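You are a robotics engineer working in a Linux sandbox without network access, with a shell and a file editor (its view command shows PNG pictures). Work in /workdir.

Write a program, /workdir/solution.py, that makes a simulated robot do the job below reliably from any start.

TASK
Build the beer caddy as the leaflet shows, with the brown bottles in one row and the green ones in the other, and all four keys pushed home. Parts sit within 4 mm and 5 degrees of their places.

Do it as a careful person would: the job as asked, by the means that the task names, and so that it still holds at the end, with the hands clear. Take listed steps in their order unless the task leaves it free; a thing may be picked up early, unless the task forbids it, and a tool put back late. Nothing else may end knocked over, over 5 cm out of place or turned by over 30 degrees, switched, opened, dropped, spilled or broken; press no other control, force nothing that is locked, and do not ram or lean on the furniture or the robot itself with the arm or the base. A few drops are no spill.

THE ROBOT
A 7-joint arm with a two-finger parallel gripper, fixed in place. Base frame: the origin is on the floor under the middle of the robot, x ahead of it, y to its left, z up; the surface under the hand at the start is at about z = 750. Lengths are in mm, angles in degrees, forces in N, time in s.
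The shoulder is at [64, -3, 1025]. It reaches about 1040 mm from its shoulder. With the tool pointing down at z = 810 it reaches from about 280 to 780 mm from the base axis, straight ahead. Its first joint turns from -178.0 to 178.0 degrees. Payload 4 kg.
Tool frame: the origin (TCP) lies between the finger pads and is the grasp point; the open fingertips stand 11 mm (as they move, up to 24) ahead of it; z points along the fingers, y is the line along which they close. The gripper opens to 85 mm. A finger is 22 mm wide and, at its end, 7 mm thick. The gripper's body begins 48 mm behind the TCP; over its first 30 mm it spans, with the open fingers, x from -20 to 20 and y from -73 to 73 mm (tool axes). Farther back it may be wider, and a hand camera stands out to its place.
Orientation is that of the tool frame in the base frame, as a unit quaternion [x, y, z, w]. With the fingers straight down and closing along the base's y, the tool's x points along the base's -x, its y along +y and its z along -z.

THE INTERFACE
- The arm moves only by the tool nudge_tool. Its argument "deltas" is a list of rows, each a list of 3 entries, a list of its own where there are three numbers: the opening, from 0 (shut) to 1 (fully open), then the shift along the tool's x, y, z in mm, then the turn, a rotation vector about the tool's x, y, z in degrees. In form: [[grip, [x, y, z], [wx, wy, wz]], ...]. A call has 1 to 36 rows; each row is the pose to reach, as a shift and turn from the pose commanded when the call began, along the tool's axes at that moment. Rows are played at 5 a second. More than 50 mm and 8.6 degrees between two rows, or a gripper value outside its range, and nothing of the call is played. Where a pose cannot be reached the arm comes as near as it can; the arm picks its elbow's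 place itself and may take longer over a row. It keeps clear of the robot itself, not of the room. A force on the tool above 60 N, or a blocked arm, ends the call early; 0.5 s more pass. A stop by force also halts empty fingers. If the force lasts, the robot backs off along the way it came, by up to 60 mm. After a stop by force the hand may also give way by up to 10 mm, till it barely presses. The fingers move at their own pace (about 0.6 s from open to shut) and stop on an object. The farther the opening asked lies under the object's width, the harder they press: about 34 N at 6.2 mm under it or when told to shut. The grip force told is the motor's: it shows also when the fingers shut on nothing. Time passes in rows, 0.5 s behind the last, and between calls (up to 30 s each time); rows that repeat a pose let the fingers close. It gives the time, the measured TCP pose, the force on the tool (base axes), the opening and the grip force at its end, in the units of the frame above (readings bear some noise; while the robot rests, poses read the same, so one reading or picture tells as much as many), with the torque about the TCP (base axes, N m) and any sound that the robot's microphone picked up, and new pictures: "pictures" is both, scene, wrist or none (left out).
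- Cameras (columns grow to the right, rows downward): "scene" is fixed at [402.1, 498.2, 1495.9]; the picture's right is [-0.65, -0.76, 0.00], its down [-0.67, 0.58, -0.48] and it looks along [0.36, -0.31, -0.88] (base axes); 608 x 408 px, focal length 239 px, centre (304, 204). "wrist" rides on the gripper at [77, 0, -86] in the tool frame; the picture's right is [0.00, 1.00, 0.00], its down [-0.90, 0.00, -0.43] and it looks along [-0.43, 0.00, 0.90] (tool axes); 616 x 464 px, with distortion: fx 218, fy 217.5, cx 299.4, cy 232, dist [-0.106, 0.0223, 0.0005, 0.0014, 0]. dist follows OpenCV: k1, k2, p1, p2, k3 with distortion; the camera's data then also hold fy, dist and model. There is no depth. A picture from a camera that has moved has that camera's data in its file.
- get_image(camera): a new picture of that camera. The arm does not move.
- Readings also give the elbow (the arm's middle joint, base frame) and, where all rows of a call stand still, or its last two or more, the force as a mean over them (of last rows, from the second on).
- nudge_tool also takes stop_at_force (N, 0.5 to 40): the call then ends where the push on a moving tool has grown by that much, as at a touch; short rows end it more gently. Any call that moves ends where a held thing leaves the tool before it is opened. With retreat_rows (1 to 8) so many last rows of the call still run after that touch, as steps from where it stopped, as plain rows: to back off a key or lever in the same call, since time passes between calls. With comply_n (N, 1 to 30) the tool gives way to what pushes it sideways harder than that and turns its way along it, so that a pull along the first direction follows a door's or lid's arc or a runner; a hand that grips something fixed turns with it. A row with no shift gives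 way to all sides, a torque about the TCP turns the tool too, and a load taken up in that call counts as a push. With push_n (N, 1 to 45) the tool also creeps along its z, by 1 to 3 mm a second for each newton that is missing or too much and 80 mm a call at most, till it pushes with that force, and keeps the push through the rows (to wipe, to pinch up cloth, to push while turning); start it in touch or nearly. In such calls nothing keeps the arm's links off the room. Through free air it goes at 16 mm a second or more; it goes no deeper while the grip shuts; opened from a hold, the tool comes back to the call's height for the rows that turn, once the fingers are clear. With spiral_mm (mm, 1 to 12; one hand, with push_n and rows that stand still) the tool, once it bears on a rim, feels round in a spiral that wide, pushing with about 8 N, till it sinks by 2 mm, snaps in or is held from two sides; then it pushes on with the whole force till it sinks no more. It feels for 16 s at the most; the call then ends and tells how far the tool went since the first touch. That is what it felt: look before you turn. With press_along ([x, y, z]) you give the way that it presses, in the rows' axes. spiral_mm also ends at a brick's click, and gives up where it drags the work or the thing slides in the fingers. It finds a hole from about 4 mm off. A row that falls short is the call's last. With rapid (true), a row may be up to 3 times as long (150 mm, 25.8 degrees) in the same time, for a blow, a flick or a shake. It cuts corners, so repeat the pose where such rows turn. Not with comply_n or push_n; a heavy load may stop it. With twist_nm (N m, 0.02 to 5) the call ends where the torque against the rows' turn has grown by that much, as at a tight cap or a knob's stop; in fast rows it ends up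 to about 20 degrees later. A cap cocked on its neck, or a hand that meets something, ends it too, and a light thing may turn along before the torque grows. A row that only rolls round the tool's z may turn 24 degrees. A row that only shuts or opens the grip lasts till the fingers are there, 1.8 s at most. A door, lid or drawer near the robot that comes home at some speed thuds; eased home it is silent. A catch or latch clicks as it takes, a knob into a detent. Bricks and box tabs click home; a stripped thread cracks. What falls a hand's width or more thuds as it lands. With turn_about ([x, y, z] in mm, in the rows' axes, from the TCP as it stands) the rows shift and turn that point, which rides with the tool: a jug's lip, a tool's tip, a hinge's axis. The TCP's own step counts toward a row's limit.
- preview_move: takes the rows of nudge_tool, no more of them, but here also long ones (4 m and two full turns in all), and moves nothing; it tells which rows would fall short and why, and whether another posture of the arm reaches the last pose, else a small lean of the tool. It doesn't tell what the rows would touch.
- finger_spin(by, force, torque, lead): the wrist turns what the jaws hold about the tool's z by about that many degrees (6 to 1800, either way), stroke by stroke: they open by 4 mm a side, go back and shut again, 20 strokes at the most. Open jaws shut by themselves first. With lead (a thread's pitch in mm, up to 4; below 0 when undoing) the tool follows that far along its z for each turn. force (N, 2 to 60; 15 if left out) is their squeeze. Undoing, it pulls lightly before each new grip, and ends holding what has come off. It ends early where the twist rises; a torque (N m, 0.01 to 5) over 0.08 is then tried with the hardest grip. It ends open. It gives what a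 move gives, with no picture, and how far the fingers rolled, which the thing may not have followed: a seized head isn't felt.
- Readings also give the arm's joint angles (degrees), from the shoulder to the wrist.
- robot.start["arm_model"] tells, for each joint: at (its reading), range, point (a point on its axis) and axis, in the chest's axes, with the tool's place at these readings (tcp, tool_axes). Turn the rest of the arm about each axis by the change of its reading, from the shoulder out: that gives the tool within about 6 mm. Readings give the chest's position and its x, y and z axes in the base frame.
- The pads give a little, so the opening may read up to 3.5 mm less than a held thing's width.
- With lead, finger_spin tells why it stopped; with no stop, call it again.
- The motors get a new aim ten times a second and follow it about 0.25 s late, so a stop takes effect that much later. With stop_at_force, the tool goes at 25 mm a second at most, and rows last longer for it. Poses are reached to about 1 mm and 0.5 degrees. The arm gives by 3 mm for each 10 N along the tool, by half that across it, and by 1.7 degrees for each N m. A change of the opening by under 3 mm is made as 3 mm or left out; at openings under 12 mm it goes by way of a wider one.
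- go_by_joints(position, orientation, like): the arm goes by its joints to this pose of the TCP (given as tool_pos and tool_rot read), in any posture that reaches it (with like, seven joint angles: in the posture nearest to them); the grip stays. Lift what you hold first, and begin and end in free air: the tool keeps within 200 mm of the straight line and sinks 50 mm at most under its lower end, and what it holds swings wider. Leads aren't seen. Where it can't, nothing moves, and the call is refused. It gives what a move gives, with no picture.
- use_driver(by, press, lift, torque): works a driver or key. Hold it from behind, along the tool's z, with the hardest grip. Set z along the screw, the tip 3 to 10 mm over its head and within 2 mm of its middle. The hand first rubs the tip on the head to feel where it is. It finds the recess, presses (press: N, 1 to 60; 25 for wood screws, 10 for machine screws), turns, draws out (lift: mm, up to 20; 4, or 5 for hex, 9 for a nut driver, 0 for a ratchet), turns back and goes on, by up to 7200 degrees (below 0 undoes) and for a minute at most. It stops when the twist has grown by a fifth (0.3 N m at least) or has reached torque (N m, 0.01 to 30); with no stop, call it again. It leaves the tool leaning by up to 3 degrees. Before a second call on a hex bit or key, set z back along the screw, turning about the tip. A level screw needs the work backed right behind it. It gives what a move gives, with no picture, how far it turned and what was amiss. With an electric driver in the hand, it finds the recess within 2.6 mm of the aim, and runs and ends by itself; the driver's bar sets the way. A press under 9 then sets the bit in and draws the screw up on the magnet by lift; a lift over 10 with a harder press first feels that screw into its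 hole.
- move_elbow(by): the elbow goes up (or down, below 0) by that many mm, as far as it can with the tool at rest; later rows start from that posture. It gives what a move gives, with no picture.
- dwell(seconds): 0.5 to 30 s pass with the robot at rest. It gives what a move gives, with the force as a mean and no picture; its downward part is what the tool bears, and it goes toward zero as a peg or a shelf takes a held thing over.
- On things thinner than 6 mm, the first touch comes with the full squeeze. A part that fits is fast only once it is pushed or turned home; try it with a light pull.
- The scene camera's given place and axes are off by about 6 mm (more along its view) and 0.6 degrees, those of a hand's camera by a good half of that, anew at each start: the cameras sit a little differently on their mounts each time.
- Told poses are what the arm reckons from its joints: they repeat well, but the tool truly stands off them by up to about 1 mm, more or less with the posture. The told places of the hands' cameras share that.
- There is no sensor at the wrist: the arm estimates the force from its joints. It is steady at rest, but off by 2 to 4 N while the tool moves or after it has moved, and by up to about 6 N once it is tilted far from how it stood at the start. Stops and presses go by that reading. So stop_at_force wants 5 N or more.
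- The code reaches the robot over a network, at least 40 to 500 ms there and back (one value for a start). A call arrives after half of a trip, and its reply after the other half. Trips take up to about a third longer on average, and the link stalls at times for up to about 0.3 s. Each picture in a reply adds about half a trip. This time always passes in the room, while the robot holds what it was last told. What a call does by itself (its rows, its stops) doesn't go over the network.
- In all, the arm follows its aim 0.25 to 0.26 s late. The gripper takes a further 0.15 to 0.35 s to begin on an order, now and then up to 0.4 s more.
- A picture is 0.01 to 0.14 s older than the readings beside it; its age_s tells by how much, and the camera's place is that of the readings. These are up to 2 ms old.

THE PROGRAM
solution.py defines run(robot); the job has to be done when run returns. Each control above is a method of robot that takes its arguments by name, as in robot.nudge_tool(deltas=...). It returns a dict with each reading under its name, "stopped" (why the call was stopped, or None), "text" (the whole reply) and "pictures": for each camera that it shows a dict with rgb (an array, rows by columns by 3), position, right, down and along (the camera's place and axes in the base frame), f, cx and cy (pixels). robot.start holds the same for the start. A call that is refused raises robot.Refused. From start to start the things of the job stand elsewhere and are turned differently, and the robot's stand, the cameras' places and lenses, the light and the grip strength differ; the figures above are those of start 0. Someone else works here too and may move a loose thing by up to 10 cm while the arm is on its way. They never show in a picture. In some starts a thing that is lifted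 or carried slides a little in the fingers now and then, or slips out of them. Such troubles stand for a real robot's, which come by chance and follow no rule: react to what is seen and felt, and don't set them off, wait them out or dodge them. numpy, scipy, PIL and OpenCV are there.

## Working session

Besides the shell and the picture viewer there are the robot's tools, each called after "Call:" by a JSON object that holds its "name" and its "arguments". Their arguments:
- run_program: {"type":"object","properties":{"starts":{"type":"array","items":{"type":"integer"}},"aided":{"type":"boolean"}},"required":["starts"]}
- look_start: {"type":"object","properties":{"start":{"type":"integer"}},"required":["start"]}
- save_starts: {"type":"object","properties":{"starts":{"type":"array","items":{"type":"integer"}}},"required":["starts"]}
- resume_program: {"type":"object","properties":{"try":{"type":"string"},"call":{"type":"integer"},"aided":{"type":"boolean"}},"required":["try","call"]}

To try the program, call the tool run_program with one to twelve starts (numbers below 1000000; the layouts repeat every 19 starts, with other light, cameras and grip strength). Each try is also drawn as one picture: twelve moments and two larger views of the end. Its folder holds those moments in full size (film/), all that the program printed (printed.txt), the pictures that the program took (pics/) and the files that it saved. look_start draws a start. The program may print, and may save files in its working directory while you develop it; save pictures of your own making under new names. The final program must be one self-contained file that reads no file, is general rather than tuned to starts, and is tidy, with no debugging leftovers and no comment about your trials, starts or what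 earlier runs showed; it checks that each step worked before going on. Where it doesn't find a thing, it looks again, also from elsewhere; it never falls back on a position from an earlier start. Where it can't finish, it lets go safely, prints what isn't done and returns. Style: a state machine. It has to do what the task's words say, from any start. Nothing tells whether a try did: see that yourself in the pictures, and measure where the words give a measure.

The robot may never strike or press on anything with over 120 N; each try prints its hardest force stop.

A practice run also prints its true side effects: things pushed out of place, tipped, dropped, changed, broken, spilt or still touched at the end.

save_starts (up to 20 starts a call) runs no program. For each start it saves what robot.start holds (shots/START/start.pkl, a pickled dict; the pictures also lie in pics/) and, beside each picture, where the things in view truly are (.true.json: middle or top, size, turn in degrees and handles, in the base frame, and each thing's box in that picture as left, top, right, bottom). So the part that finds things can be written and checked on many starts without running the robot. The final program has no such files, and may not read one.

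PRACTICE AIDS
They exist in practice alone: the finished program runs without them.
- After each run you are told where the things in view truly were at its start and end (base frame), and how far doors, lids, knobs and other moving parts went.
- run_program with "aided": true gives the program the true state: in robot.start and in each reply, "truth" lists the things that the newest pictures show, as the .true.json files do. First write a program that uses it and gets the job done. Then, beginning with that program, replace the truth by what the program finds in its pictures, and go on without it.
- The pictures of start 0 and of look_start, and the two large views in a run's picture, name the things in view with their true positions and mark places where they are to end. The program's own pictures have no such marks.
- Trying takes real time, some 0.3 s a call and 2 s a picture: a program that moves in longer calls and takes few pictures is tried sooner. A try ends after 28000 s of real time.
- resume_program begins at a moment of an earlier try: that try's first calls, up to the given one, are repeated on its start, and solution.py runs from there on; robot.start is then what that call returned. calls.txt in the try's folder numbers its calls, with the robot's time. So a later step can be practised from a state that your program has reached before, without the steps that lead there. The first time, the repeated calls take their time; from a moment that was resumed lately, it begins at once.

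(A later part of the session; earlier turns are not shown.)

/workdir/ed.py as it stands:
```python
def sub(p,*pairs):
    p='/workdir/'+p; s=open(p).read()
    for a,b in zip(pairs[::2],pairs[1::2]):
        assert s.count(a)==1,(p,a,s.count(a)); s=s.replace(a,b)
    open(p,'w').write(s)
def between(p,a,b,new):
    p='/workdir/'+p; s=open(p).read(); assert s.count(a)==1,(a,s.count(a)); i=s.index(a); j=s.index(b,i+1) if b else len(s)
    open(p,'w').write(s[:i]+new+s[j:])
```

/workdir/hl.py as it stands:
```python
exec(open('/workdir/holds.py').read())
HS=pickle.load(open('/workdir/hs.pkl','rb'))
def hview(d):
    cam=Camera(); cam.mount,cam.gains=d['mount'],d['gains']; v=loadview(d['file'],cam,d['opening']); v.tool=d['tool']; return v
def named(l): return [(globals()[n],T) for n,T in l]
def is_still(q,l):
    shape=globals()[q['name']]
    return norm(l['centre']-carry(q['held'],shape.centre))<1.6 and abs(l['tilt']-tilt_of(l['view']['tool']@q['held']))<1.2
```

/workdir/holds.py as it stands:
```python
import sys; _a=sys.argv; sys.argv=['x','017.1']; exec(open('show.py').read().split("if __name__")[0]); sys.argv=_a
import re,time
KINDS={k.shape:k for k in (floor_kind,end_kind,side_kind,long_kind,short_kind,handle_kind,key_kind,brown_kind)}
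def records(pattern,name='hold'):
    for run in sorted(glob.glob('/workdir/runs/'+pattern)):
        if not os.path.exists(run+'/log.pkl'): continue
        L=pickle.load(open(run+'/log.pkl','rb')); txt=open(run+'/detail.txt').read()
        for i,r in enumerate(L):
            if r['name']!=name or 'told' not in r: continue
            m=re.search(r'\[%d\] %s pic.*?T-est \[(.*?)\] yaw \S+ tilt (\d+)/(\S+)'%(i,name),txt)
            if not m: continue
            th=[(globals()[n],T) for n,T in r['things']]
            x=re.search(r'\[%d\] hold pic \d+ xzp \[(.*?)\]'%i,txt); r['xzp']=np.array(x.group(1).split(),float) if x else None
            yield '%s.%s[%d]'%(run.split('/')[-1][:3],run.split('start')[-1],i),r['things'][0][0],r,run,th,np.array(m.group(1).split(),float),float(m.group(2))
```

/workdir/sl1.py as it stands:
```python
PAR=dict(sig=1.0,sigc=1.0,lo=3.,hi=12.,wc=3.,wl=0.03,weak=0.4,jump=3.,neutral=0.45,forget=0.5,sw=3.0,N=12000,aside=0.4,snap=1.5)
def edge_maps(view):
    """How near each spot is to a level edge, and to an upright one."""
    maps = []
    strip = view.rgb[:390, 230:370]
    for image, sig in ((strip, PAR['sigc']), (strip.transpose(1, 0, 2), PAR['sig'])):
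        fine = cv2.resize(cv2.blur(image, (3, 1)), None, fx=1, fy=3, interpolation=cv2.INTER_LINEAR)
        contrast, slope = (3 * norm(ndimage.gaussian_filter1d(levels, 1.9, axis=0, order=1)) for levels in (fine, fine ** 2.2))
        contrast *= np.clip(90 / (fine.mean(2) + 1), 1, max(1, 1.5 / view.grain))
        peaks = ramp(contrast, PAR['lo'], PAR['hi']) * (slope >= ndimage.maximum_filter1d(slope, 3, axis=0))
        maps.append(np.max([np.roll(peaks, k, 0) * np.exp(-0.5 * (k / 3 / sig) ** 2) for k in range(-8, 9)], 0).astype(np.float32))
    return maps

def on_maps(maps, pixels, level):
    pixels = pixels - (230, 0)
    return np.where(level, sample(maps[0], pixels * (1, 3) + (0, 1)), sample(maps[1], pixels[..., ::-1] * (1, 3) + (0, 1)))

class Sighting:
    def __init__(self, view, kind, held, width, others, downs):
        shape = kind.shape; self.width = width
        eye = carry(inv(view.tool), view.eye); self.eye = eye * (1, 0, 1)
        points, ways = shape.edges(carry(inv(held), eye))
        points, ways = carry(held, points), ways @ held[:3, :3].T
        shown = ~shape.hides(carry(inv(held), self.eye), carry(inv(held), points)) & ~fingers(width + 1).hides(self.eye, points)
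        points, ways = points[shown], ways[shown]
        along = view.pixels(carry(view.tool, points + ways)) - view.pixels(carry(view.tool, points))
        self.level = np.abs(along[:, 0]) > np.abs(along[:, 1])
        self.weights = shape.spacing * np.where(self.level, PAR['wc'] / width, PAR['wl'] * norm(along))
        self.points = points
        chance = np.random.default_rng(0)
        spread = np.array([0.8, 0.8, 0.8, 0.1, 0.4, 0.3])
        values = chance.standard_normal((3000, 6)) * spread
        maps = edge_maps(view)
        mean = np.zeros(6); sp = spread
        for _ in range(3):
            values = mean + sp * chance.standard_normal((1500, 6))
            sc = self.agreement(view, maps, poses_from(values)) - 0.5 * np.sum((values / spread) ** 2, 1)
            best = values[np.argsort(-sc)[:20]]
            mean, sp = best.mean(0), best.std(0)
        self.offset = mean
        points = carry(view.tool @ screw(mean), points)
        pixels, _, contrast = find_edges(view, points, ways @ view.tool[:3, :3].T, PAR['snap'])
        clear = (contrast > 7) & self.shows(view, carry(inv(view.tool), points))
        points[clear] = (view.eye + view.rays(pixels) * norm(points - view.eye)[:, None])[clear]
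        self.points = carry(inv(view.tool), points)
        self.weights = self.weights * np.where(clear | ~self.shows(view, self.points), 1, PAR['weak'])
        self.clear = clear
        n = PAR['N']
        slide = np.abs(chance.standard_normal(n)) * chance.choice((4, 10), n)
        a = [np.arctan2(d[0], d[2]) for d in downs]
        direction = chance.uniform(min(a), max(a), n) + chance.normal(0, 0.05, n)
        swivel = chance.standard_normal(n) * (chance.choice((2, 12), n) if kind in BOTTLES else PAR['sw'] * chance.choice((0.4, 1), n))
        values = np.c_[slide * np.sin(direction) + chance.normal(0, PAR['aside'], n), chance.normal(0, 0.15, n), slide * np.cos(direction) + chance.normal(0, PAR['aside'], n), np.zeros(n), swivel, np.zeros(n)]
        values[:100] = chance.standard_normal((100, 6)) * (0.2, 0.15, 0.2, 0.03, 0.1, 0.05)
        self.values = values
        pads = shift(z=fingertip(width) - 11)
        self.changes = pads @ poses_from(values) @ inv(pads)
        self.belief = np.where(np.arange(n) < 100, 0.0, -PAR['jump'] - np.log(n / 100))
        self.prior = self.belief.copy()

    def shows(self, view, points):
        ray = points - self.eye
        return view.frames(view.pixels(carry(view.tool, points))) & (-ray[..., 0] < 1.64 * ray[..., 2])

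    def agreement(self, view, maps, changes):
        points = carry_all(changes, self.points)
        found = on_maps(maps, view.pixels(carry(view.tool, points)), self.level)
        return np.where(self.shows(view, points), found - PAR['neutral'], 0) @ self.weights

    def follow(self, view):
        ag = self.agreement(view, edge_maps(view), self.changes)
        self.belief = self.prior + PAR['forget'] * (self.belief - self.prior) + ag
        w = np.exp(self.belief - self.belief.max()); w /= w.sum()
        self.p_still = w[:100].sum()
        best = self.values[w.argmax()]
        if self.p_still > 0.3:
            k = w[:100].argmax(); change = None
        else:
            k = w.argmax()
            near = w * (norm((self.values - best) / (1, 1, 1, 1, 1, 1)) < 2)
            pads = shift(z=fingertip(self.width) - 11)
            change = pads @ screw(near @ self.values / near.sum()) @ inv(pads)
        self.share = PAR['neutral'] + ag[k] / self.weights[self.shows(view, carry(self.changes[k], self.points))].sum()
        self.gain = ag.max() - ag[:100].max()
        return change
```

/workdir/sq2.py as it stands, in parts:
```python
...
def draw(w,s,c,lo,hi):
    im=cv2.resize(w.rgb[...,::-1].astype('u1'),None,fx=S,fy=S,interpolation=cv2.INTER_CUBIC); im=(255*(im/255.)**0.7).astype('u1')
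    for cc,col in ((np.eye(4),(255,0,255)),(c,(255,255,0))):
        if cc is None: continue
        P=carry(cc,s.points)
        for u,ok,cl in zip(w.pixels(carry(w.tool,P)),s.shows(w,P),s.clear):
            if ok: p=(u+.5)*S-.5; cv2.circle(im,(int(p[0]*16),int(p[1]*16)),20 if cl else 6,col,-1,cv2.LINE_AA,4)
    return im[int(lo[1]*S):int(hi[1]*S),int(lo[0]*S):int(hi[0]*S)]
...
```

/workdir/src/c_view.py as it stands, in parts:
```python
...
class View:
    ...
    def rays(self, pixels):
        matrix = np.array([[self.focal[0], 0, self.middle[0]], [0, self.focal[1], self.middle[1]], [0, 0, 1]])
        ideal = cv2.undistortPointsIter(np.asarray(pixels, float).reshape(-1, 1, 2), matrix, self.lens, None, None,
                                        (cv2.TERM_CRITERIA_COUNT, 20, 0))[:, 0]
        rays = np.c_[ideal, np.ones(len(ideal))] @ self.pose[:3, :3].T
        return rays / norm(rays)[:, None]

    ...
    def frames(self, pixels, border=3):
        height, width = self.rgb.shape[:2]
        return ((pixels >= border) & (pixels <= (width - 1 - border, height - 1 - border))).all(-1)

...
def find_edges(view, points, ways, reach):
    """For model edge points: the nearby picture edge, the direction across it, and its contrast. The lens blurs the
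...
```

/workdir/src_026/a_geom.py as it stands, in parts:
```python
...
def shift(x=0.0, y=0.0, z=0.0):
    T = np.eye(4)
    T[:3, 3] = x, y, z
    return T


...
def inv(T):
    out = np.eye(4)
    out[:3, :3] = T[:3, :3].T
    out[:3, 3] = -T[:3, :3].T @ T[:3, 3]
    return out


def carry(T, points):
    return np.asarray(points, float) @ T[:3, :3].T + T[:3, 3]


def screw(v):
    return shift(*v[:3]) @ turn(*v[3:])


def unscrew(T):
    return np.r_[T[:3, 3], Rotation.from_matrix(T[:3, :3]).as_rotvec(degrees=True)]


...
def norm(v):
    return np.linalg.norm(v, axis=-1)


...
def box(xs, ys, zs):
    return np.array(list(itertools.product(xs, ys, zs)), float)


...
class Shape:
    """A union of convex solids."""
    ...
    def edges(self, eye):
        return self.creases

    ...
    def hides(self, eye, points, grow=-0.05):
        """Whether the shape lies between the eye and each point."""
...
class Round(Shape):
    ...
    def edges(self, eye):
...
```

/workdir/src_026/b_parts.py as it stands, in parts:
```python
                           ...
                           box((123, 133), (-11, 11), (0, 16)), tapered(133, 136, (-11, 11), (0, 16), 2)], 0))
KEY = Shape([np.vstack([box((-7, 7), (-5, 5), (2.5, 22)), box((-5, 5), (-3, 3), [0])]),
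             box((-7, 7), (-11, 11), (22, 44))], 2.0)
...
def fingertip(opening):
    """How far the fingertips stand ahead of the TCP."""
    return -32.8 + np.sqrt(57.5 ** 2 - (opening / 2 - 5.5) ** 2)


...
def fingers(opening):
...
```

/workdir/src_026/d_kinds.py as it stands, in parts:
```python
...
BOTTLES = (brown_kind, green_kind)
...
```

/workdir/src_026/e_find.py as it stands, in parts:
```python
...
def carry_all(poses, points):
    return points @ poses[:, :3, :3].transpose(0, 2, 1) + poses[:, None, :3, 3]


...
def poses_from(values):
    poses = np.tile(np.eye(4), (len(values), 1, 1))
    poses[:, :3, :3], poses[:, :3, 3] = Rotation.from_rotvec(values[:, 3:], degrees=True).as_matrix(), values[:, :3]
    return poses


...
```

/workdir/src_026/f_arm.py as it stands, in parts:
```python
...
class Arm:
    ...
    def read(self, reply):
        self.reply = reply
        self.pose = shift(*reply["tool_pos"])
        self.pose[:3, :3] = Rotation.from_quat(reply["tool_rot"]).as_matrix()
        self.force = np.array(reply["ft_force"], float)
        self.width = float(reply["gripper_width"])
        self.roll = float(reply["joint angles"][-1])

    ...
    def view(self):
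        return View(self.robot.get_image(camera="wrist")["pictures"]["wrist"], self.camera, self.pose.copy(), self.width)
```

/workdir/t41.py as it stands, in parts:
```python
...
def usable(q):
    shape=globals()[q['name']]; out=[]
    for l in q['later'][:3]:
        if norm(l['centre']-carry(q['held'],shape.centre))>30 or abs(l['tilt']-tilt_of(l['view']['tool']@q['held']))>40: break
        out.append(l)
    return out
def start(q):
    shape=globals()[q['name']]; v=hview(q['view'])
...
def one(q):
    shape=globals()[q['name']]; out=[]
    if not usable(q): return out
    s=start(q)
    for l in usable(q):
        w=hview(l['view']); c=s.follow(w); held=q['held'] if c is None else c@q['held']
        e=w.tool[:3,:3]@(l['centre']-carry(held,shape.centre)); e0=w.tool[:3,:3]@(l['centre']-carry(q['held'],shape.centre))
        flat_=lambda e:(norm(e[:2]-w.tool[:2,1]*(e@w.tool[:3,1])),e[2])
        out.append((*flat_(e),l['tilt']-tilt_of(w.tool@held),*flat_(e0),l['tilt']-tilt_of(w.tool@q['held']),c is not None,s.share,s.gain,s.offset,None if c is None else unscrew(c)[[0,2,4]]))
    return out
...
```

View /workdir/v/a.png

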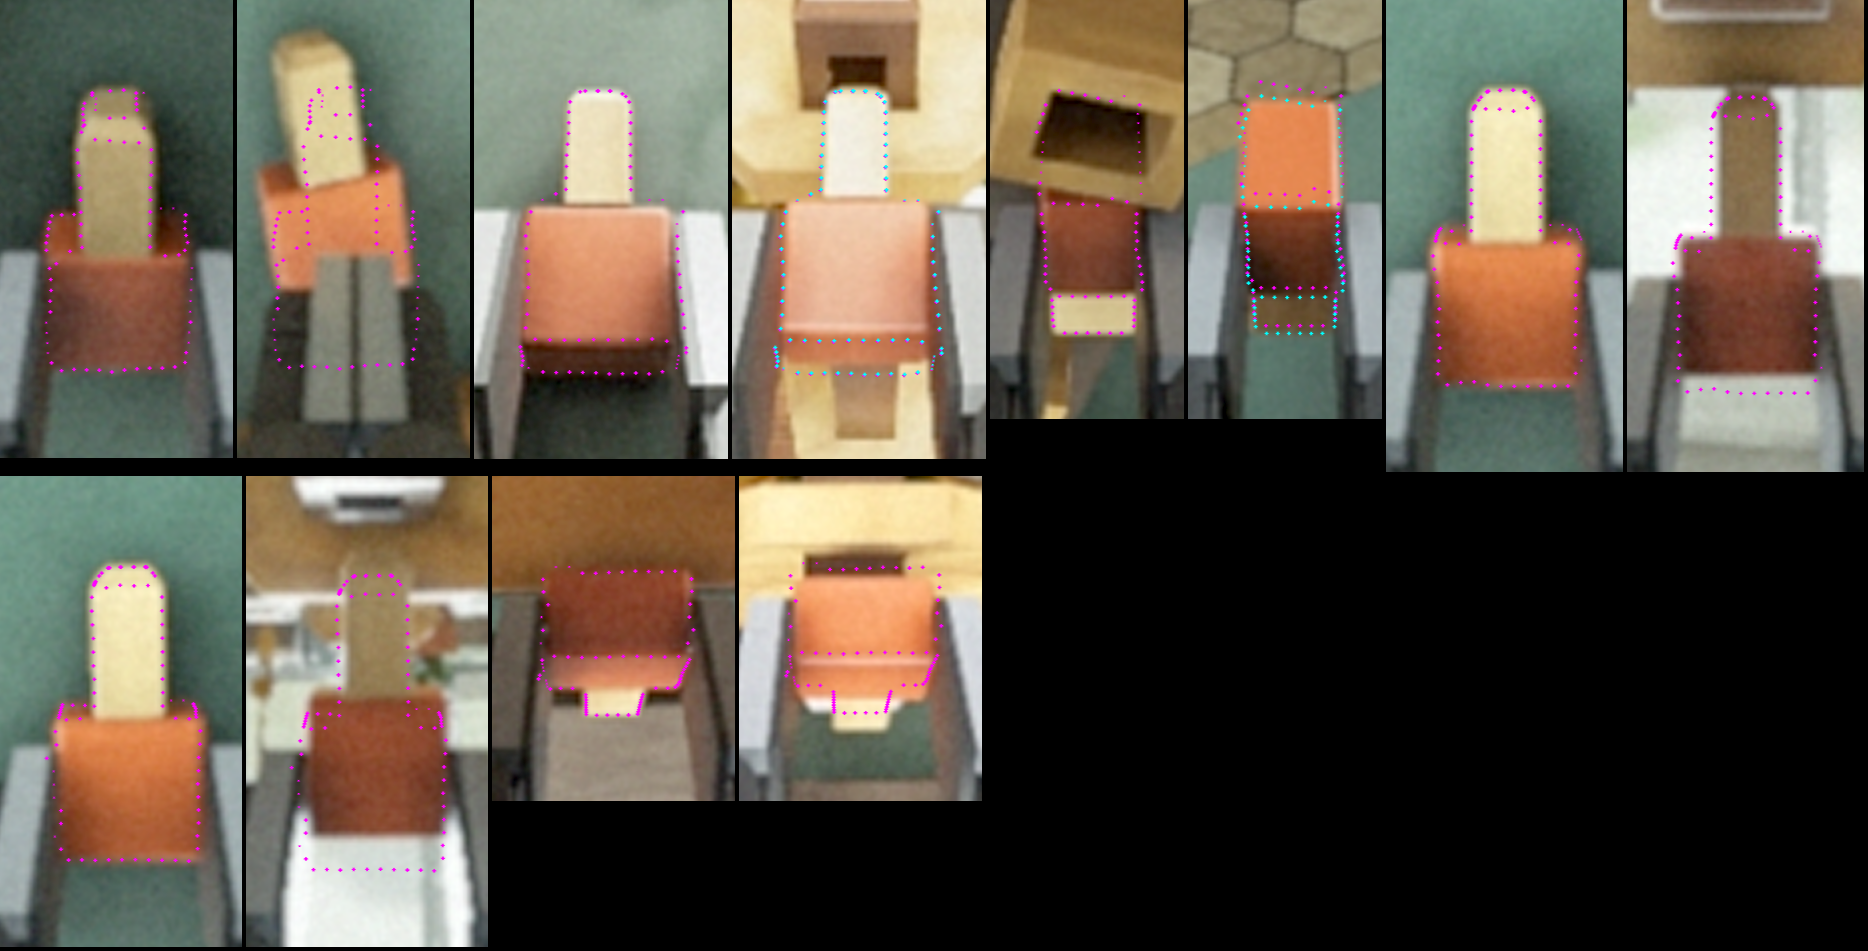

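```bash
cd /workdir && python3 - <<'E'
exec(open('ed.py').read())
sub('src/b_parts.py','KEY = Shape([np.vstack([box((-7, 7), (-5, 5), (2.5, 22)), box((-5, 5), (-3, 3), [0])]),','KEY = Shape([np.vstack([box((-6.7, 6.7), (-5, 5), [22]), box((-7, 7), (-5, 5), [2.5]), box((-5, 5), (-3, 3), [0])]),')
between('sl1.py','class Sighting:',None,'''class Sighting:
    def __init__(self, view, kind, held, width, others, downs):
        shape = kind.shape; self.width = width
        eye = carry(inv(view.tool), view.eye); self.eye = eye * (1, 0, 1)
        points, ways = shape.edges(carry(inv(held), eye))
        points, ways = carry(held, points), ways @ held[:3, :3].T
        shown = ~shape.hides(carry(inv(held), self.eye), carry(inv(held), points)) & ~fingers(width + 1).hides(self.eye, points)
        along = view.pixels(carry(view.tool, points + ways)) - view.pixels(carry(view.tool, points))
        level = np.abs(along[:, 0]) > np.abs(along[:, 1])
        weights = shape.spacing * np.where(level, 1 / width, 0.01 * norm(along))
        thin = 1 + int(np.sum(shown & ~level) / 70)
        shown &= level | (np.cumsum(shown & ~level) % thin == 0)
        self.points, ways, self.level, self.weights = points[shown], ways[shown], level[shown], (weights * np.where(level, 1, thin))[shown]
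        points = carry(view.tool, self.points)
        free = ~np.any([s.hides(carry(inv(T), view.eye), carry(inv(T), points)) for s, T in others], 0)
        chance = np.random.default_rng(0)
        spread = np.array([0.8, 0.8, 0.8, 0.1, 0.4, 0.3])
        maps = edge_maps(view)
        mean = np.zeros(6); sp = spread
        for _ in range(3):
            values = mean + sp * chance.standard_normal((1000, 6))
            sc = self.agreement(view, maps, poses_from(values)) @ (6 * self.weights * free) - 0.5 * np.sum((values / spread) ** 2, 1)
            best = values[np.argsort(-sc)[:20]]
            mean, sp = best.mean(0), best.std(0)
        self.offset = mean
        points = carry(view.tool @ screw(mean), self.points)
        pixels, _, contrast = find_edges(view, points, ways @ view.tool[:3, :3].T, PAR['snap'])
        self.out = ~(free & self.shows(view, carry(inv(view.tool), points)))
        clear = (contrast > 7) & ~self.out
        points[clear] = (view.eye + view.rays(pixels) * norm(points - view.eye)[:, None])[clear]
        self.points = carry(inv(view.tool), points)
        self.clear = clear
        n = PAR['N']
        slide = np.abs(chance.standard_normal(n)) * chance.choice((4, 10), n)
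        a = [np.arctan2(d[0], d[2]) for d in downs]
        direction = chance.uniform(min(a), max(a), n) + chance.normal(0, 0.05, n)
        swivel = chance.standard_normal(n) * (chance.choice((2, 12), n) if kind in BOTTLES else PAR['sw'] * chance.choice((0.5, 1), n))
        values = np.c_[slide * np.sin(direction) + chance.normal(0, PAR['aside'], n), chance.normal(0, 0.15, n), slide * np.cos(direction) + chance.normal(0, PAR['aside'], n), np.zeros(n), swivel, np.zeros(n)]
        values[:100] = chance.standard_normal((100, 6)) * (0.2, 0.15, 0.2, 0.03, 0.1, 0.05)
        self.values = values
        pads = shift(z=fingertip(width) - 11)
        self.changes = pads @ poses_from(values) @ inv(pads)
        self.belief = np.where(np.arange(n) < 100, 0.0, -PAR['jump'] - np.log(n / 100))
        self.prior = self.belief.copy(); self.parts = []

    def shows(self, view, points, pixels=None):
        ray = points - self.eye
        return view.frames(view.pixels(carry(view.tool, points)) if pixels is None else pixels) & (-ray[..., 0] < 1.64 * ray[..., 2])

    def agreement(self, view, maps, changes):
        points = carry_all(changes, self.points)
        pixels = view.pixels(carry(view.tool, points))
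        self.shown = self.shows(view, points, pixels)
        return np.where(self.shown, on_maps(maps, pixels, self.level) - PAR['neutral'], 0)

    def follow(self, view):
        raw = self.agreement(view, edge_maps(view), self.changes)
        cls = np.array([self.weights * (self.level == lv) * m for lv in (1, 0) for m in (self.clear, self.out, ~self.clear & ~self.out)]).T
        parts = raw @ cls; self.parts.append((parts.astype('f2'), (self.shown @ cls).astype('f2')))
        mix = np.array([w * k for w in (PAR['wc'], PAR['wl']) for k in (1, PAR['out'], PAR['weak'])])
        ag = parts @ mix
        self.belief = self.prior + PAR['forget'] * (self.belief - self.prior) + ag
        w = np.exp(self.belief - self.belief.max()); w /= w.sum()
        self.p_still = w[:100].sum()
        best = self.values[w.argmax()]
        if self.p_still > 0.3:
            k = w[:100].argmax(); change = None
        else:
            k = w.argmax()
            near = w * (norm((self.values - best) / (1, 1, 1, 1, 1, 1)) < 2)
            pads = shift(z=fingertip(self.width) - 11)
            change = pads @ screw(near @ self.values / near.sum()) @ inv(pads)
        self.share = PAR['neutral'] + ag[k] / (self.shown[k] @ cls @ mix)
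        self.gain = ag.max() - ag[:100].max()
        return change
''')
sub('sl1.py','wc=3.,wl=0.03,weak=0.4','wc=6.,wl=5.,out=0.7,weak=0.4','N=12000','N=6000')
sub('t41.py','    return out\nif __name__','    pickle.dump((s.values.astype("f2"),s.parts),open("/tmp/sl/%s.pkl"%q["tag"],"wb"))\n    return out\nif __name__')
E
mkdir -p /tmp/sl; export OMP_NUM_THREADS=1 OPENBLAS_NUM_THREADS=1; timeout 570 python3 t41.py sl1.py v
```

```text
KEY 175 bad 4 bad if ignored 6 flagged 37 rms [1.08, 1.42, 0.88] low share 1
    018.2[224] [ 2.2  4.2 -0.1] true [1.7 0.5 0.2] [1, 1, 1] sh 0.81 gain 9.4 [ 0.4  3.9 -1.9]
    019.22[7] [  3.5 -14.7  -5.1] true [  3.5 -14.7  -5.1] [0, 0, 0] sh 0.28 gain 4.5 None
    025.27[34] [ 0.5 -0.7  3.9] true [ 1.2 -0.6 -0.2] [0, 0, 1] sh 0.80 gain 5.3 [ 0.9  0.7 -4.2]
    025.27[144] [ 1.   4.8 -0.5] true [ 0.3  0.9 -0.3] [1, 1, 1] sh 0.88 gain 14.0 [-3.2  2.1 -0.1]
SIDE 63 bad 12 bad if ignored 7 flagged 14 rms [1.24, 5.86, 1.53] low share 7
    018.6[58] [ 4.8 15.2 -7.5] true [0.5 0.2 0.1] [0, 1, 1] sh 0.41 gain 8.6 [ 1.8  7.4 -7.6]
    019.20[61] [ 0.1 25.8  1.8] true [ 0.8 -3.5  1.6] [1, 1, 1] sh 0.40 gain 7.6 [ 0.8 29.1 -0.2]
    025.19[67] [ 3.2 -2.7  1.9] true [ 3.2 -2.7  1.9] [0, 0] sh 0.45 gain 0.0 None
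    025.19[73] [ 1.2  8.7 -4.7] true [ 0.8  0.4 -0.3] [0, 1] sh 0.47 gain 5.3 [ 1.3  3.3 -4.7]
    025.34[54] [ 1.3  4.1 -1.5] true [ 0.9  0.3 -0.1] [1, 1] sh 0.63 gain 9.5 [ 0.6  2.2 -1.5]
    026.19[68] [  2.4 -14.5   2.4] true [  2.4 -14.5   2.4] [0, 0, 0] sh 0.33 gain 3.7 None
    026.19[110] [  1.3 -10.4  -0.2] true [  1.3 -10.4  -0.2] [0, 0, 0] sh 0.24 gain 6.9 None
    026.19[138] [ 0.2 -2.5 -4.5] true [  2.2 -10.6  -0.1] [1, 1, 1] sh 0.83 gain 7.8 [ 1.2  3.4 -4.5]
    026.19[181] [  0.  -10.2  -0.9] true [  0.  -10.2  -0.9] [0, 0, 0] sh 0.21 gain 5.6 None
    026.22[59] [ 0.5 25.1 -2. ] true [ 0.2  0.5 -0.2] [1, 1, 1] sh 0.44 gain 9.5 [-1.5 26.9  2.2]
    026.22[66] [ 0.4 -4.5  3. ] true [ 0.4 -4.5  3. ] [0, 0, 0] sh 0.71 gain 4.2 None
    026.26[68] [ 1.8  5.7 -2.6] true [ 0.5  1.4 -0.1] [0, 0, 1] sh 0.75 gain 6.4 [ 0.4  1.5 -2.6]
SHORT 58 bad 0 bad if ignored 2 flagged 8 rms [0.76, 0.7, 0.41] low share 0
LONG 29 bad 2 bad if ignored 1 flagged 16 rms [1.05, 1.04, 1.2] low share 1
    019.23[107] [ 2.   2.7 -4.1] true [ 0.2  0.2 -0.3] [0, 1] sh 0.77 gain 9.2 [ 0.5  1.6 -3.9]
    026.35[76] [ 2.1  2.  -3.7] true [ 0.3 -0.5 -0.1] [0, 0, 1] sh 0.60 gain 15.0 [ 0.5  1.6 -3.8]
END 68 bad 2 bad if ignored 14 flagged 35 rms [0.64, 1.11, 0.45] low share 0
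    025.34[11] [ 0.   4.2 -0.8] true [ 1.7 -0.3 -0.5] [1, 1, 1] sh 0.65 gain 18.1 [ 0.6  4.4 -1.1]
    025.34[22] [ 0.3  4.3 -1. ] true [ 1.9 -0.3 -0.9] [1, 1, 1] sh 0.58 gain 14.7 [ 0.   4.6 -1.1]
HANDLE 59 bad 8 bad if ignored 8 flagged 10 rms [0.77, 2.69, 0.75] low share 0
    018.2[164] [ 1.1 -6.3 -0.7] true [ 1.1 -6.3 -0.7] [0, 0, 0] sh 0.81 gain 3.3 None
    018.2[176] [ 0.9 -8.2 -1.8] true [ 0.9 -8.2 -1.8] [0, 0, 0] sh 0.77 gain 3.9 None
    018.2[187] [ 1.1 -7.2 -1.4] true [ 1.1 -7.2 -1.4] [0, 0, 0] sh 0.83 gain 2.1 None
    018.2[198] [ 0.4 -8.9 -4. ] true [ 0.4 -8.9 -4. ] [0, 0, 0] sh 0.74 gain 4.9 None
    018.4[153] [ 0.1 -8.2 -1.3] true [ 0.1 -8.2 -1.3] [1, 0, 0] sh 0.73 gain 3.2 None
    018.4[165] [ 0.4 -6.2 -0.7] true [ 0.4 -6.2 -0.7] [1, 0, 0] sh 0.79 gain 2.2 None
    018.4[177] [ 0.1 -5.8 -0.8] true [ 0.1 -5.8 -0.8] [0, 0, 0] sh 0.73 gain 2.0 None
    019.20[126] [ 0.2  4.1 -0.5] true [ 0.5  0.1 -0.2] [1, 1] sh 0.59 gain 7.1 [ 1.1  4.1 -0.3]
BOTTLE 98 bad 8 bad if ignored 17 flagged 20 rms [3.76, 1.08, 2.81] low share 1
    018.2[101] [ 2.7 -0.7 -1.2] true [ 2.7 -0.7 -1.2] [0, 0, 0] sh 0.73 gain 4.4 None
    018.2[128] [20.8 -0.5 16.6] true [20.8 -0.5 16.6] [0] sh 0.44 gain 8.4 None
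    018.2[134] [ 2.6  1.1 -0.6] true [ 0.6 -0.1  0.1] [1, 1, 1] sh 0.75 gain 10.7 [ 0.7  1.2 -2.5]
    018.4[110] [2.8 0.7 0.9] true [2.8 0.7 0.9] [0, 0] sh 0.61 gain 3.2 None
    019.23[156] [14.2  0.8  7.7] true [21.1  0.2  1.9] [1, 1, 1] sh 0.64 gain 10.7 [-2.2  0.2  5.8]
    025.21[131] [25.5  3.4 20.3] true [25.1  1.6 21.6] [0, 1, 1] sh 0.57 gain 7.5 [-8.7  8.5  8. ]
    025.21[140] [ 0.   7.4 -1.7] true [0.2 2.3 0.1] [0, 1] sh 0.50 gain 8.2 [ 0.1  4.5 -1.8]
    026.26[6] [ 3.1 -1.3  0.1] true [ 3.1 -1.3  0.1] [0, 0, 0] sh 0.72 gain 2.5 None
244 s
```

```bash
cd /workdir && export OMP_NUM_THREADS=1; python3 sq2.py sl1.py '018.6[58]' '026.22[59]' '025.19[73]' '026.19[68]' '026.22[66]' '019.23[107]' '026.35[76]' '025.34[11]' c=16 s=2 pad=30 | grep -v "^   [01]"
```

```text
018.6[58] offset [-0.2 -1.3  1.  -0.  -0.3 -0.1]
   2 still 0.00 gain 8.6 share 0.41 [ 1.8  7.4 -7.6] true centre move [ 0.5 -0.2]
026.22[59] offset [-1.1 -0.7  0.8  0.  -0.3  0. ]
   2 still 0.00 gain 9.5 share 0.44 [-1.5 26.9  2.2] true centre move [ 0.2 -0.5]
025.19[73] offset [-0.1 -0.9  0.1 -0.  -0.4 -0.1]
026.19[68] offset [ 0.2 -1.4  1.1 -0.  -0.  -0. ]
   2 still 0.92 gain 3.7 share 0.33 None true centre move [ 2.2 14.5]
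026.22[66] offset [-0.6 -0.3  1.2  0.  -0.3  0. ]
   2 still 0.32 gain 4.2 share 0.71 None true centre move [-0.4  4.5]
019.23[107] offset [-0.5  0.3 -0.5 -0.  -0.1 -0. ]
026.35[76] offset [-0.4  1.  -0.7 -0.  -0.3 -0. ]
   2 still 0.00 gain 15.0 share 0.60 [ 0.5  1.6 -3.8] true centre move [0.3 0.5]
025.34[11] offset [ 0.4  0.5 -0.3  0.  -0.1 -0.2]
   2 still 0.00 gain 18.1 share 0.65 [ 0.6  4.4 -1.1] true centre move [-1.7  0.3]
```

View /workdir/v/a.png

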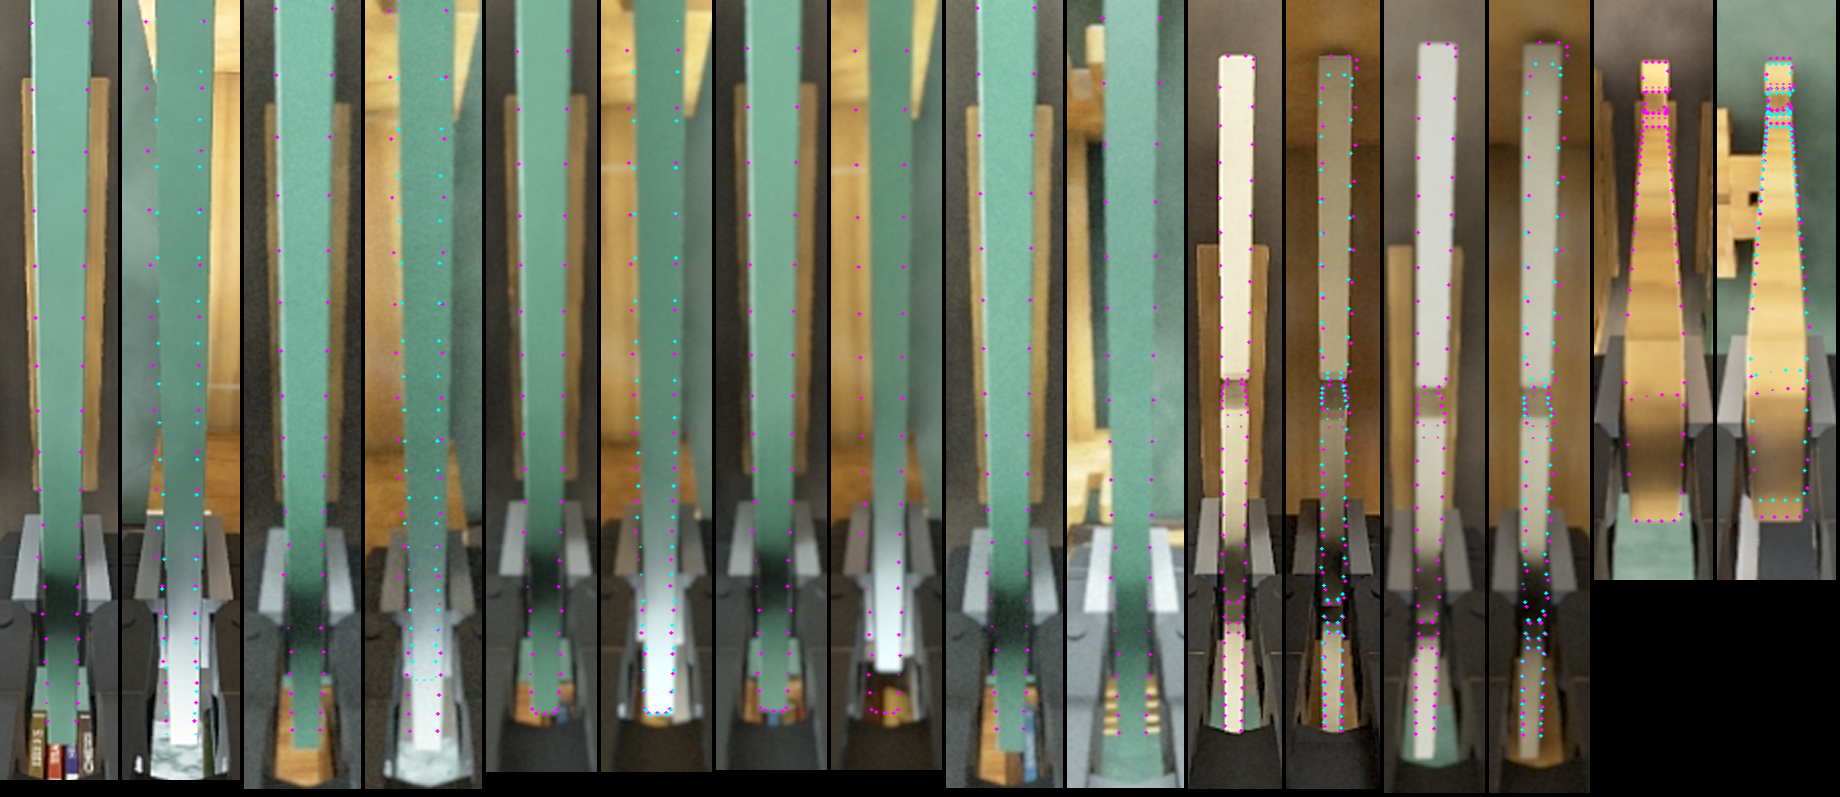

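```bash
cd /workdir && cat > t42.py <<'E'
exec(open('/workdir/hl.py').read())
import collections
by=collections.defaultdict(list)
for q in HS:
    if q['name'] in('KEY','END','BOTTLE'): by[q['tag'].split('[')[0]]+=[l['view'] for l in q['later'][:2]]
rows=[]
for k,ds in by.items():
    if len(ds)<14 or k[:3]!='026' and k[:3]!='025': continue
    vs=[hview(d) for d in ds[:24]]; v=vs[0]
    c=v.pixels(carry(v.tool,[[20,0,-52]]))[0]; u=int(round(c[0]))
    col=np.median([w.rgb[330:420,u-5:u+6].mean((1,2)) for w in vs],0)
    g=-np.gradient(col); r=330+g.argmax()
    ray=v.rays([[u,r]])[0]@v.tool[:3,:3]; eye=carry(inv(v.tool),v.eye)
    rows.append((*eye,ray[0]/ray[2])); print(k,eye.round(1),'row',r,'ratio %.2f'%(ray[0]/ray[2]),'z at x=20: %.1f'%(eye[2]+(20-eye[0])*ray[2]/ray[0]),'x at z=-49: %.1f'%(eye[0]+(-49-eye[2])*ray[0]/ray[2]))
E
python3 t42.py
```

```text
025.19 [ 77.3  -0.7 -95.1] row 363 ratio -1.58 z at x=20: -58.8 x at z=-49: 4.6
025.21 [ 72.9   3.6 -81.6] row 393 ratio -2.02 z at x=20: -55.5 x at z=-49: 6.8
025.24 [ 77.1   1.9 -85.3] row 390 ratio -1.95 z at x=20: -55.9 x at z=-49: 6.5
025.25 [ 77.8   2.5 -87. ] row 385 ratio -1.88 z at x=20: -56.2 x at z=-49: 6.4
025.27 [ 73.9   1.9 -90.6] row 366 ratio -1.62 z at x=20: -57.2 x at z=-49: 6.7
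025.32 [ 80.5   3.3 -90.4] row 378 ratio -1.77 z at x=20: -56.1 x at z=-49: 7.5
025.33 [ 78.3  -0.1 -87.5] row 358 ratio -1.51 z at x=20: -48.8 x at z=-49: 20.3
025.34 [ 73.6   0.5 -81. ] row 400 ratio -2.09 z at x=20: -55.3 x at z=-49: 6.7
026.19 [ 77.6  -0.7 -94.9] row 363 ratio -1.58 z at x=20: -58.4 x at z=-49: 5.1
026.20 [ 76.   -0.1 -91.6] row 374 ratio -1.68 z at x=20: -58.2 x at z=-49: 4.6
026.21 [ 72.3   3.5 -81.7] row 393 ratio -2.02 z at x=20: -55.8 x at z=-49: 6.2
026.22 [ 82.1   0.1 -87.6] row 393 ratio -1.97 z at x=20: -56.0 x at z=-49: 6.1
026.23 [ 76.7  -1.  -91.6] row 365 ratio -1.63 z at x=20: -56.9 x at z=-49: 7.1
026.26 [ 76.1  -0.4 -83.6] row 385 ratio -1.89 z at x=20: -54.0 x at z=-49: 10.6
026.28 [ 74.1  -0.2 -85.1] row 384 ratio -1.86 z at x=20: -56.1 x at z=-49: 6.8
026.29 [ 78.1   1.7 -88.1] row 381 ratio -1.85 z at x=20: -56.7 x at z=-49: 5.7
026.30 [ 76.2  -3.1 -90.9] row 367 ratio -1.64 z at x=20: -56.6 x at z=-49: 7.6
026.35 [ 76.7  -3.6 -85.5] row 383 ratio -1.86 z at x=20: -55.1 x at z=-49: 8.7
```

```bash
cd /workdir && python3 - <<'E'
exec(open('ed.py').read())
between('sl1.py','class Sighting:',None,'''class Sighting:
    def __init__(self, view, kind, held, width, others, downs):
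        shape = kind.shape; self.width = width
        self.eye = eye = carry(inv(view.tool), view.eye)
        points, ways = shape.edges(carry(inv(held), eye))
        points, ways = carry(held, points), ways @ held[:3, :3].T
        shown = ~shape.hides(carry(inv(held), self.eye), carry(inv(held), points)) & ~fingers(width + 1).hides(self.eye, points)
        along = view.pixels(carry(view.tool, points + ways)) - view.pixels(carry(view.tool, points))
        level = np.abs(along[:, 0]) > np.abs(along[:, 1])
        weights = shape.spacing * np.where(level, PAR['wc'] / width, PAR['wl'] * 0.01 * norm(along))
        shown &= level | self.shows(view, points)
        thin = 1 + int(np.sum(shown & ~level) / 70)
        shown &= level | (np.cumsum(shown & ~level) % thin == 0)
        self.points, ways, self.level, self.weights = points[shown], ways[shown], level[shown], (weights * np.where(level, 1, thin))[shown]
        points = carry(view.tool, self.points)
        free = ~np.any([s.hides(carry(inv(T), view.eye), carry(inv(T), points)) for s, T in others], 0)
        self.chance = chance = np.random.default_rng(0)
        self.pads = shift(z=fingertip(width) - 11)
        values = chance.standard_normal((2000, 6)) * (1, 0, 1, 0, 1, 0)
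        self.offset = self.locate(view, values * (0.9, 0, 0.9, 0, 0.4, 0), -0.5 * norm(values) ** 2, self.weights * free)[0]
        points = carry(view.tool @ self.pads @ screw(self.offset) @ inv(self.pads), self.points)
        pixels, _, contrast = find_edges(view, points, ways @ view.tool[:3, :3].T, PAR['snap'])
        self.out = ~(free & self.shows(view, carry(inv(view.tool), points)))
        clear = (contrast > 7) & ~self.out
        points[clear] = (view.eye + view.rays(pixels) * norm(points - view.eye)[:, None])[clear]
        self.points = carry(inv(view.tool), points)
        self.clear = clear
        self.weights = self.weights * np.where(clear, 1, np.where(self.out, PAR['out'], PAR['weak']))
        n = PAR['N']
        slide = np.abs(chance.standard_normal(n)) * chance.choice((4, 10), n)
        a = [np.arctan2(d[0], d[2]) for d in downs]
        direction = chance.uniform(min(a), max(a), n) + chance.normal(0, 0.05, n)
        sw = 12 if kind in BOTTLES else PAR['sw']
        swivel = chance.standard_normal(n) * sw * chance.choice((0.3, 1), n)
        aside = chance.standard_normal((2, n))
        self.values = np.c_[slide * np.sin(direction) + aside[0] * PAR['aside'], np.zeros(n), slide * np.cos(direction) + aside[1] * PAR['aside'], np.zeros(n), swivel, np.zeros(n)]
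        self.prior = -PAR['jump'] - slide / 6 - 0.5 * (swivel / sw) ** 2 - 0.5 * np.sum(aside ** 2, 0)
        self.now = np.zeros(6)

    def shows(self, view, points, pixels=None):
        ray = points - self.eye
        return view.frames(view.pixels(carry(view.tool, points)) if pixels is None else pixels) & (-ray[..., 0] * (-49 - self.eye[2]) < (self.eye[0] - 8) * ray[..., 2])

    def locate(self, view, values, prior, weights):
        maps = edge_maps(view)
        def agreement(values, which=slice(None)):
            points = carry_all(self.pads @ poses_from(values) @ inv(self.pads), self.points[which])
            pixels = view.pixels(carry(view.tool, points))
            self.shown = self.shows(view, points, pixels)
            return np.where(self.shown, on_maps(maps, pixels, self.level[which]) - PAR['neutral'], 0) @ weights[which]
        top = np.r_[np.arange(20), np.argsort(-prior - agreement(values, self.level))[:300]]
        play = np.array([0, PAR['ly'], 0, 0.2, 0, 0.3])
        side, spread = np.zeros(6), play
        for _ in range(3):
            sides, picks = side + spread * self.chance.standard_normal((1200, 6)), self.chance.choice(top, 1200)
            sides = sides[np.argsort(0.5 * norm(sides / (play + 1e-9)) ** 2 - prior[picks] - agreement(values[picks] + sides))[:20]]
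            side, spread = sides.mean(0), sides.std(0)
        found = agreement(values + side)
        best = np.argmax(found + prior)
        self.gain = found.max() - found[:20].max(); self.best = best; self.found = found
        return values[best] + side, PAR['neutral'] + found[best] / (self.shown[best] @ weights + 1e-9)

    def follow(self, view):
        jitter = self.chance.standard_normal((20, 6)) * (0.2, 0, 0.2, 0, 0.1, 0); jitter[0] = 0
        values, self.share = self.locate(view, np.vstack([self.now + jitter, jitter, self.values]), np.r_[0.5, np.zeros(19), np.full(20, -PAR['undo']), self.prior], self.weights)
        self.p_still = self.best < 20; self.side = values[[1, 3, 5]]
        if self.best >= 20: self.now = values * (1, 0, 1, 0, 1, 0) * (self.best >= 40)
        return self.pads @ screw(self.now) @ inv(self.pads) if self.now.any() else None
''')
sub('sl1.py','jump=3.','jump=6.,undo=2.,ly=0.7','strip = view.rgb[:390','strip = view.rgb[:410')
sub('t41.py','    pickle.dump((s.values.astype("f2"),s.parts),open("/tmp/sl/%s.pkl"%q["tag"],"wb"))\n','','None if c is None else unscrew(c)[[0,2,4]]))','None if c is None else s.now[[0,2,4]],s.side,s.found.max()-s.found[20:40].max()))')
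sub('sq2.py','P=carry(cc,s.points)',"P=carry((s.pads@screw([0,s.side[0],0,s.side[1],0,s.side[2]])@inv(s.pads) if hasattr(s,'side') else np.eye(4))@cc,s.points)")
E
export OMP_NUM_THREADS=1 OPENBLAS_NUM_THREADS=1; timeout 570 python3 t41.py sl1.py v
```

```text
KEY 175 bad 5 bad if ignored 6 flagged 32 rms [1.1, 1.42, 0.88] low share 1
    018.2[224] [ 2.3  4.6 -0.1] true [1.7 0.5 0.2] [0, 1, 1] sh 0.81 gain 0.1 [-0.2  4.3 -1.9]
    019.22[7] [  3.5 -14.7  -5.1] true [  3.5 -14.7  -5.1] [0, 0, 0] sh 0.30 gain 4.0 None
    025.21[213] [ 3.2  0.8 -1.1] true [ 1.1 -2.8 -1.3] [0, 1, 1] sh 0.82 gain 1.0 [-2.1  5.1 -0.2]
    025.27[144] [ 0.8  4.6 -0. ] true [ 0.3  0.9 -0.3] [1, 1, 1] sh 0.89 gain 0.1 [-3.3  1.9  0.3]
    026.22[154] [1.4 0.4 4.2] true [ 2.4 -0.4  3. ] [1, 1, 1] sh 0.78 gain 0.6 [-0.2  4.1  1.1]
SIDE 63 bad 8 bad if ignored 7 flagged 2 rms [1.15, 2.95, 0.69] low share 0
    019.20[61] [ 2.6  1.3 -1.6] true [ 0.8 -3.5  1.6] [1, 1, 1] sh 0.87 gain 1.6 [-0.1  0.6 -4. ]
    025.19[67] [ 3.2 -2.7  1.9] true [ 3.2 -2.7  1.9] [0, 0] sh 0.75 gain 0.2 None
    026.19[68] [3.5 0.3 2.9] true [  2.4 -14.5   2.4] [0, 1, 1] sh 0.74 gain 6.8 [-1.1 14.2 -0.5]
    026.19[110] [  1.3 -10.4  -0.2] true [  1.3 -10.4  -0.2] [0, 0, 0] sh 0.60 gain 3.1 None
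    026.19[138] [  2.2 -10.6  -0.1] true [  2.2 -10.6  -0.1] [0, 0, 0] sh 0.69 gain 1.1 None
    026.19[160] [  0.2 -13.6   1.9] true [  0.2 -13.6   1.9] [0, 0, 0] sh 0.72 gain 0.3 None
    026.19[181] [  0.  -10.2  -0.9] true [  0.  -10.2  -0.9] [0, 0, 0] sh 0.54 gain 2.8 None
    026.22[66] [ 0.4 -4.5  3. ] true [ 0.4 -4.5  3. ] [0, 0, 0] sh 0.68 gain 2.6 None
SHORT 58 bad 1 bad if ignored 2 flagged 9 rms [0.77, 0.72, 0.53] low share 0
    025.21[99] [ 1.5  4.2 -3. ] true [ 2.5 -6.2 -5.5] [1, 1, 1] sh 0.81 gain 3.1 [1.4 9.3 2.6]
LONG 29 bad 0 bad if ignored 1 flagged 12 rms [0.92, 0.65, 0.63] low share 0
END 68 bad 1 bad if ignored 14 flagged 34 rms [0.72, 1.34, 0.44] low share 0
    026.31[22] [ 1.3 -8.7 -0.9] true [  1.5 -24.   -0.6] [1, 1, 1] sh 0.77 gain 0.0 [-5.3 14.4 -0.5]
HANDLE 59 bad 7 bad if ignored 8 flagged 9 rms [0.79, 2.62, 0.74] low share 0
    018.2[164] [ 1.1 -6.3 -0.7] true [ 1.1 -6.3 -0.7] [0, 0, 0] sh 0.81 gain 3.0 None
    018.2[176] [ 0.9 -8.2 -1.8] true [ 0.9 -8.2 -1.8] [0, 0, 0] sh 0.75 gain 4.0 None
    018.2[187] [ 1.1 -7.2 -1.4] true [ 1.1 -7.2 -1.4] [0, 0, 0] sh 0.84 gain 1.7 None
    018.2[198] [ 0.4 -8.9 -4. ] true [ 0.4 -8.9 -4. ] [0, 0, 0] sh 0.76 gain 4.5 None
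    018.4[153] [ 0.1 -8.2 -1.3] true [ 0.1 -8.2 -1.3] [0, 0, 0] sh 0.73 gain 2.9 None
    018.4[165] [ 0.4 -6.2 -0.7] true [ 0.4 -6.2 -0.7] [1, 1, 0] sh 0.78 gain 9.5 None
    018.4[177] [ 0.1 -5.8 -0.8] true [ 0.1 -5.8 -0.8] [0, 0, 0] sh 0.75 gain 2.2 None
BOTTLE 98 bad 7 bad if ignored 17 flagged 21 rms [3.99, 0.83, 3.38] low share 0
    018.2[101] [ 2.7 -0.7 -1.2] true [ 2.7 -0.7 -1.2] [0, 0, 0] sh 0.70 gain 5.3 None
    018.2[128] [20.8 -0.5 16.6] true [20.8 -0.5 16.6] [0] sh 0.45 gain 8.1 None
    018.4[110] [2.8 0.7 0.9] true [2.8 0.7 0.9] [0, 0] sh 0.59 gain 3.1 None
    019.23[156] [8.6 1.7 8.7] true [21.1  0.2  1.9] [1, 1, 1] sh 0.55 gain 2.8 [-0.1  0.8  9.4]
    025.21[131] [22.8  3.6 21.1] true [25.1  1.6 21.6] [0, 1, 1] sh 0.61 gain 0.0 [-7.9  9.3  7.2]
    025.21[146] [ 20.8  -2.  -17.3] true [ 24.9  -6.9 -20.2] [1, 1, 1] sh 0.36 gain 6.6 [-0.1  3.6 -2.9]
    026.26[6] [ 3.1 -1.3  0.1] true [ 3.1 -1.3  0.1] [0, 0, 0] sh 0.72 gain 2.1 None
359 s
```

```bash
cd /workdir && export OMP_NUM_THREADS=1; python3 sq2.py sl1.py '019.20[61]' '025.19[67]' '026.19[68]' '026.22[66]' '025.21[99]' '026.31[22]' '018.2[164]' '018.2[128]' '019.23[156]' '025.21[131]' '025.21[146]' c=14 s=2 pad=36 | grep -v "^   [0]"
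```

```text
019.20[61] offset [-0.3 -1.2 -0.3 -0.  -0.   0.1]
   1 still 1.00 gain 0.1 share 0.90 [ 0.8  0.6 -4. ] true centre move [-0.2  4.5]
   2 still 1.00 gain 1.6 share 0.87 [ 0.8  0.6 -4. ] true centre move [0.8 3.5]
025.19[67] offset [ 1.  -0.8  1.4 -0.   0.2 -0.1]
   1 still 1.00 gain 0.2 share 0.75 None true centre move [3.2 2.7]
026.19[68] offset [ 0.5 -1.3  1.1 -0.  -0.  -0.1]
   1 still 0.00 gain 18.0 share 0.69 [-0.9 14.2 -0.5] true centre move [-1.9 20.6]
   2 still 1.00 gain 6.8 share 0.74 [-0.9 14.2 -0.5] true centre move [ 2.2 14.5]
026.22[66] offset [ 0.  -0.3  0.2 -0.  -0.4  0. ]
   1 still 1.00 gain 3.8 share 0.69 None true centre move [-0.7  4.5]
   2 still 1.00 gain 2.6 share 0.68 None true centre move [-0.4  4.5]
025.21[99] offset [ 0.   0.3  0.5  0.1 -0.3  0.1]
   1 still 1.00 gain 0.8 share 0.81 [0.8 9.3 2.6] true centre move [2.9 5.8]
   2 still 1.00 gain 3.1 share 0.81 [0.8 9.3 2.6] true centre move [3.2 5.8]
026.31[22] offset [-0.7  0.1  0.3  0.1  0.2 -0. ]
   1 still 1.00 gain 0.0 share 0.77 [-5.2 14.4 -0.5] true centre move [-8.4 22.9]
   2 still 1.00 gain 0.0 share 0.77 [-5.2 14.4 -0.5] true centre move [-8.4 22.5]
018.2[164] offset [-0.3 -0.9  0.5 -0.   0.   0.1]
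   1 still 1.00 gain 2.4 share 0.83 None true centre move [1.4 5.9]
   2 still 1.00 gain 3.0 share 0.81 None true centre move [1.3 6.3]
018.2[128] offset [ 0.1  0.   0.4 -0.1 -0.1  0.1]
019.23[156] offset [ 0.1  0.1 -0.1 -0.  -0.   0. ]
   1 still 1.00 gain 0.7 share 0.51 [-2.3  1.   9.4] true centre move [21.5 -3.3]
   2 still 1.00 gain 2.8 share 0.55 [-2.3  1.   9.4] true centre move [20.9 -3.2]
025.21[131] offset [-0.2  0.2 -0.2  0.  -0.1 -0. ]
   1 still 0.00 gain 10.6 share 0.61 [-9.6  9.4  7.2] true centre move [-21.   14.8]
   2 still 1.00 gain 0.0 share 0.61 [-9.6  9.4  7.2] true centre move [-20.5  14.7]
025.21[146] offset [-0.4 -0.2  0.4  0.  -0.2 -0.1]
   1 still 1.00 gain 6.1 share 0.34 [ 0.6  3.6 -2.9] true centre move [-23.6   8. ]
   2 still 1.00 gain 6.6 share 0.36 [ 0.6  3.6 -2.9] true centre move [-24.4   8.5]
```

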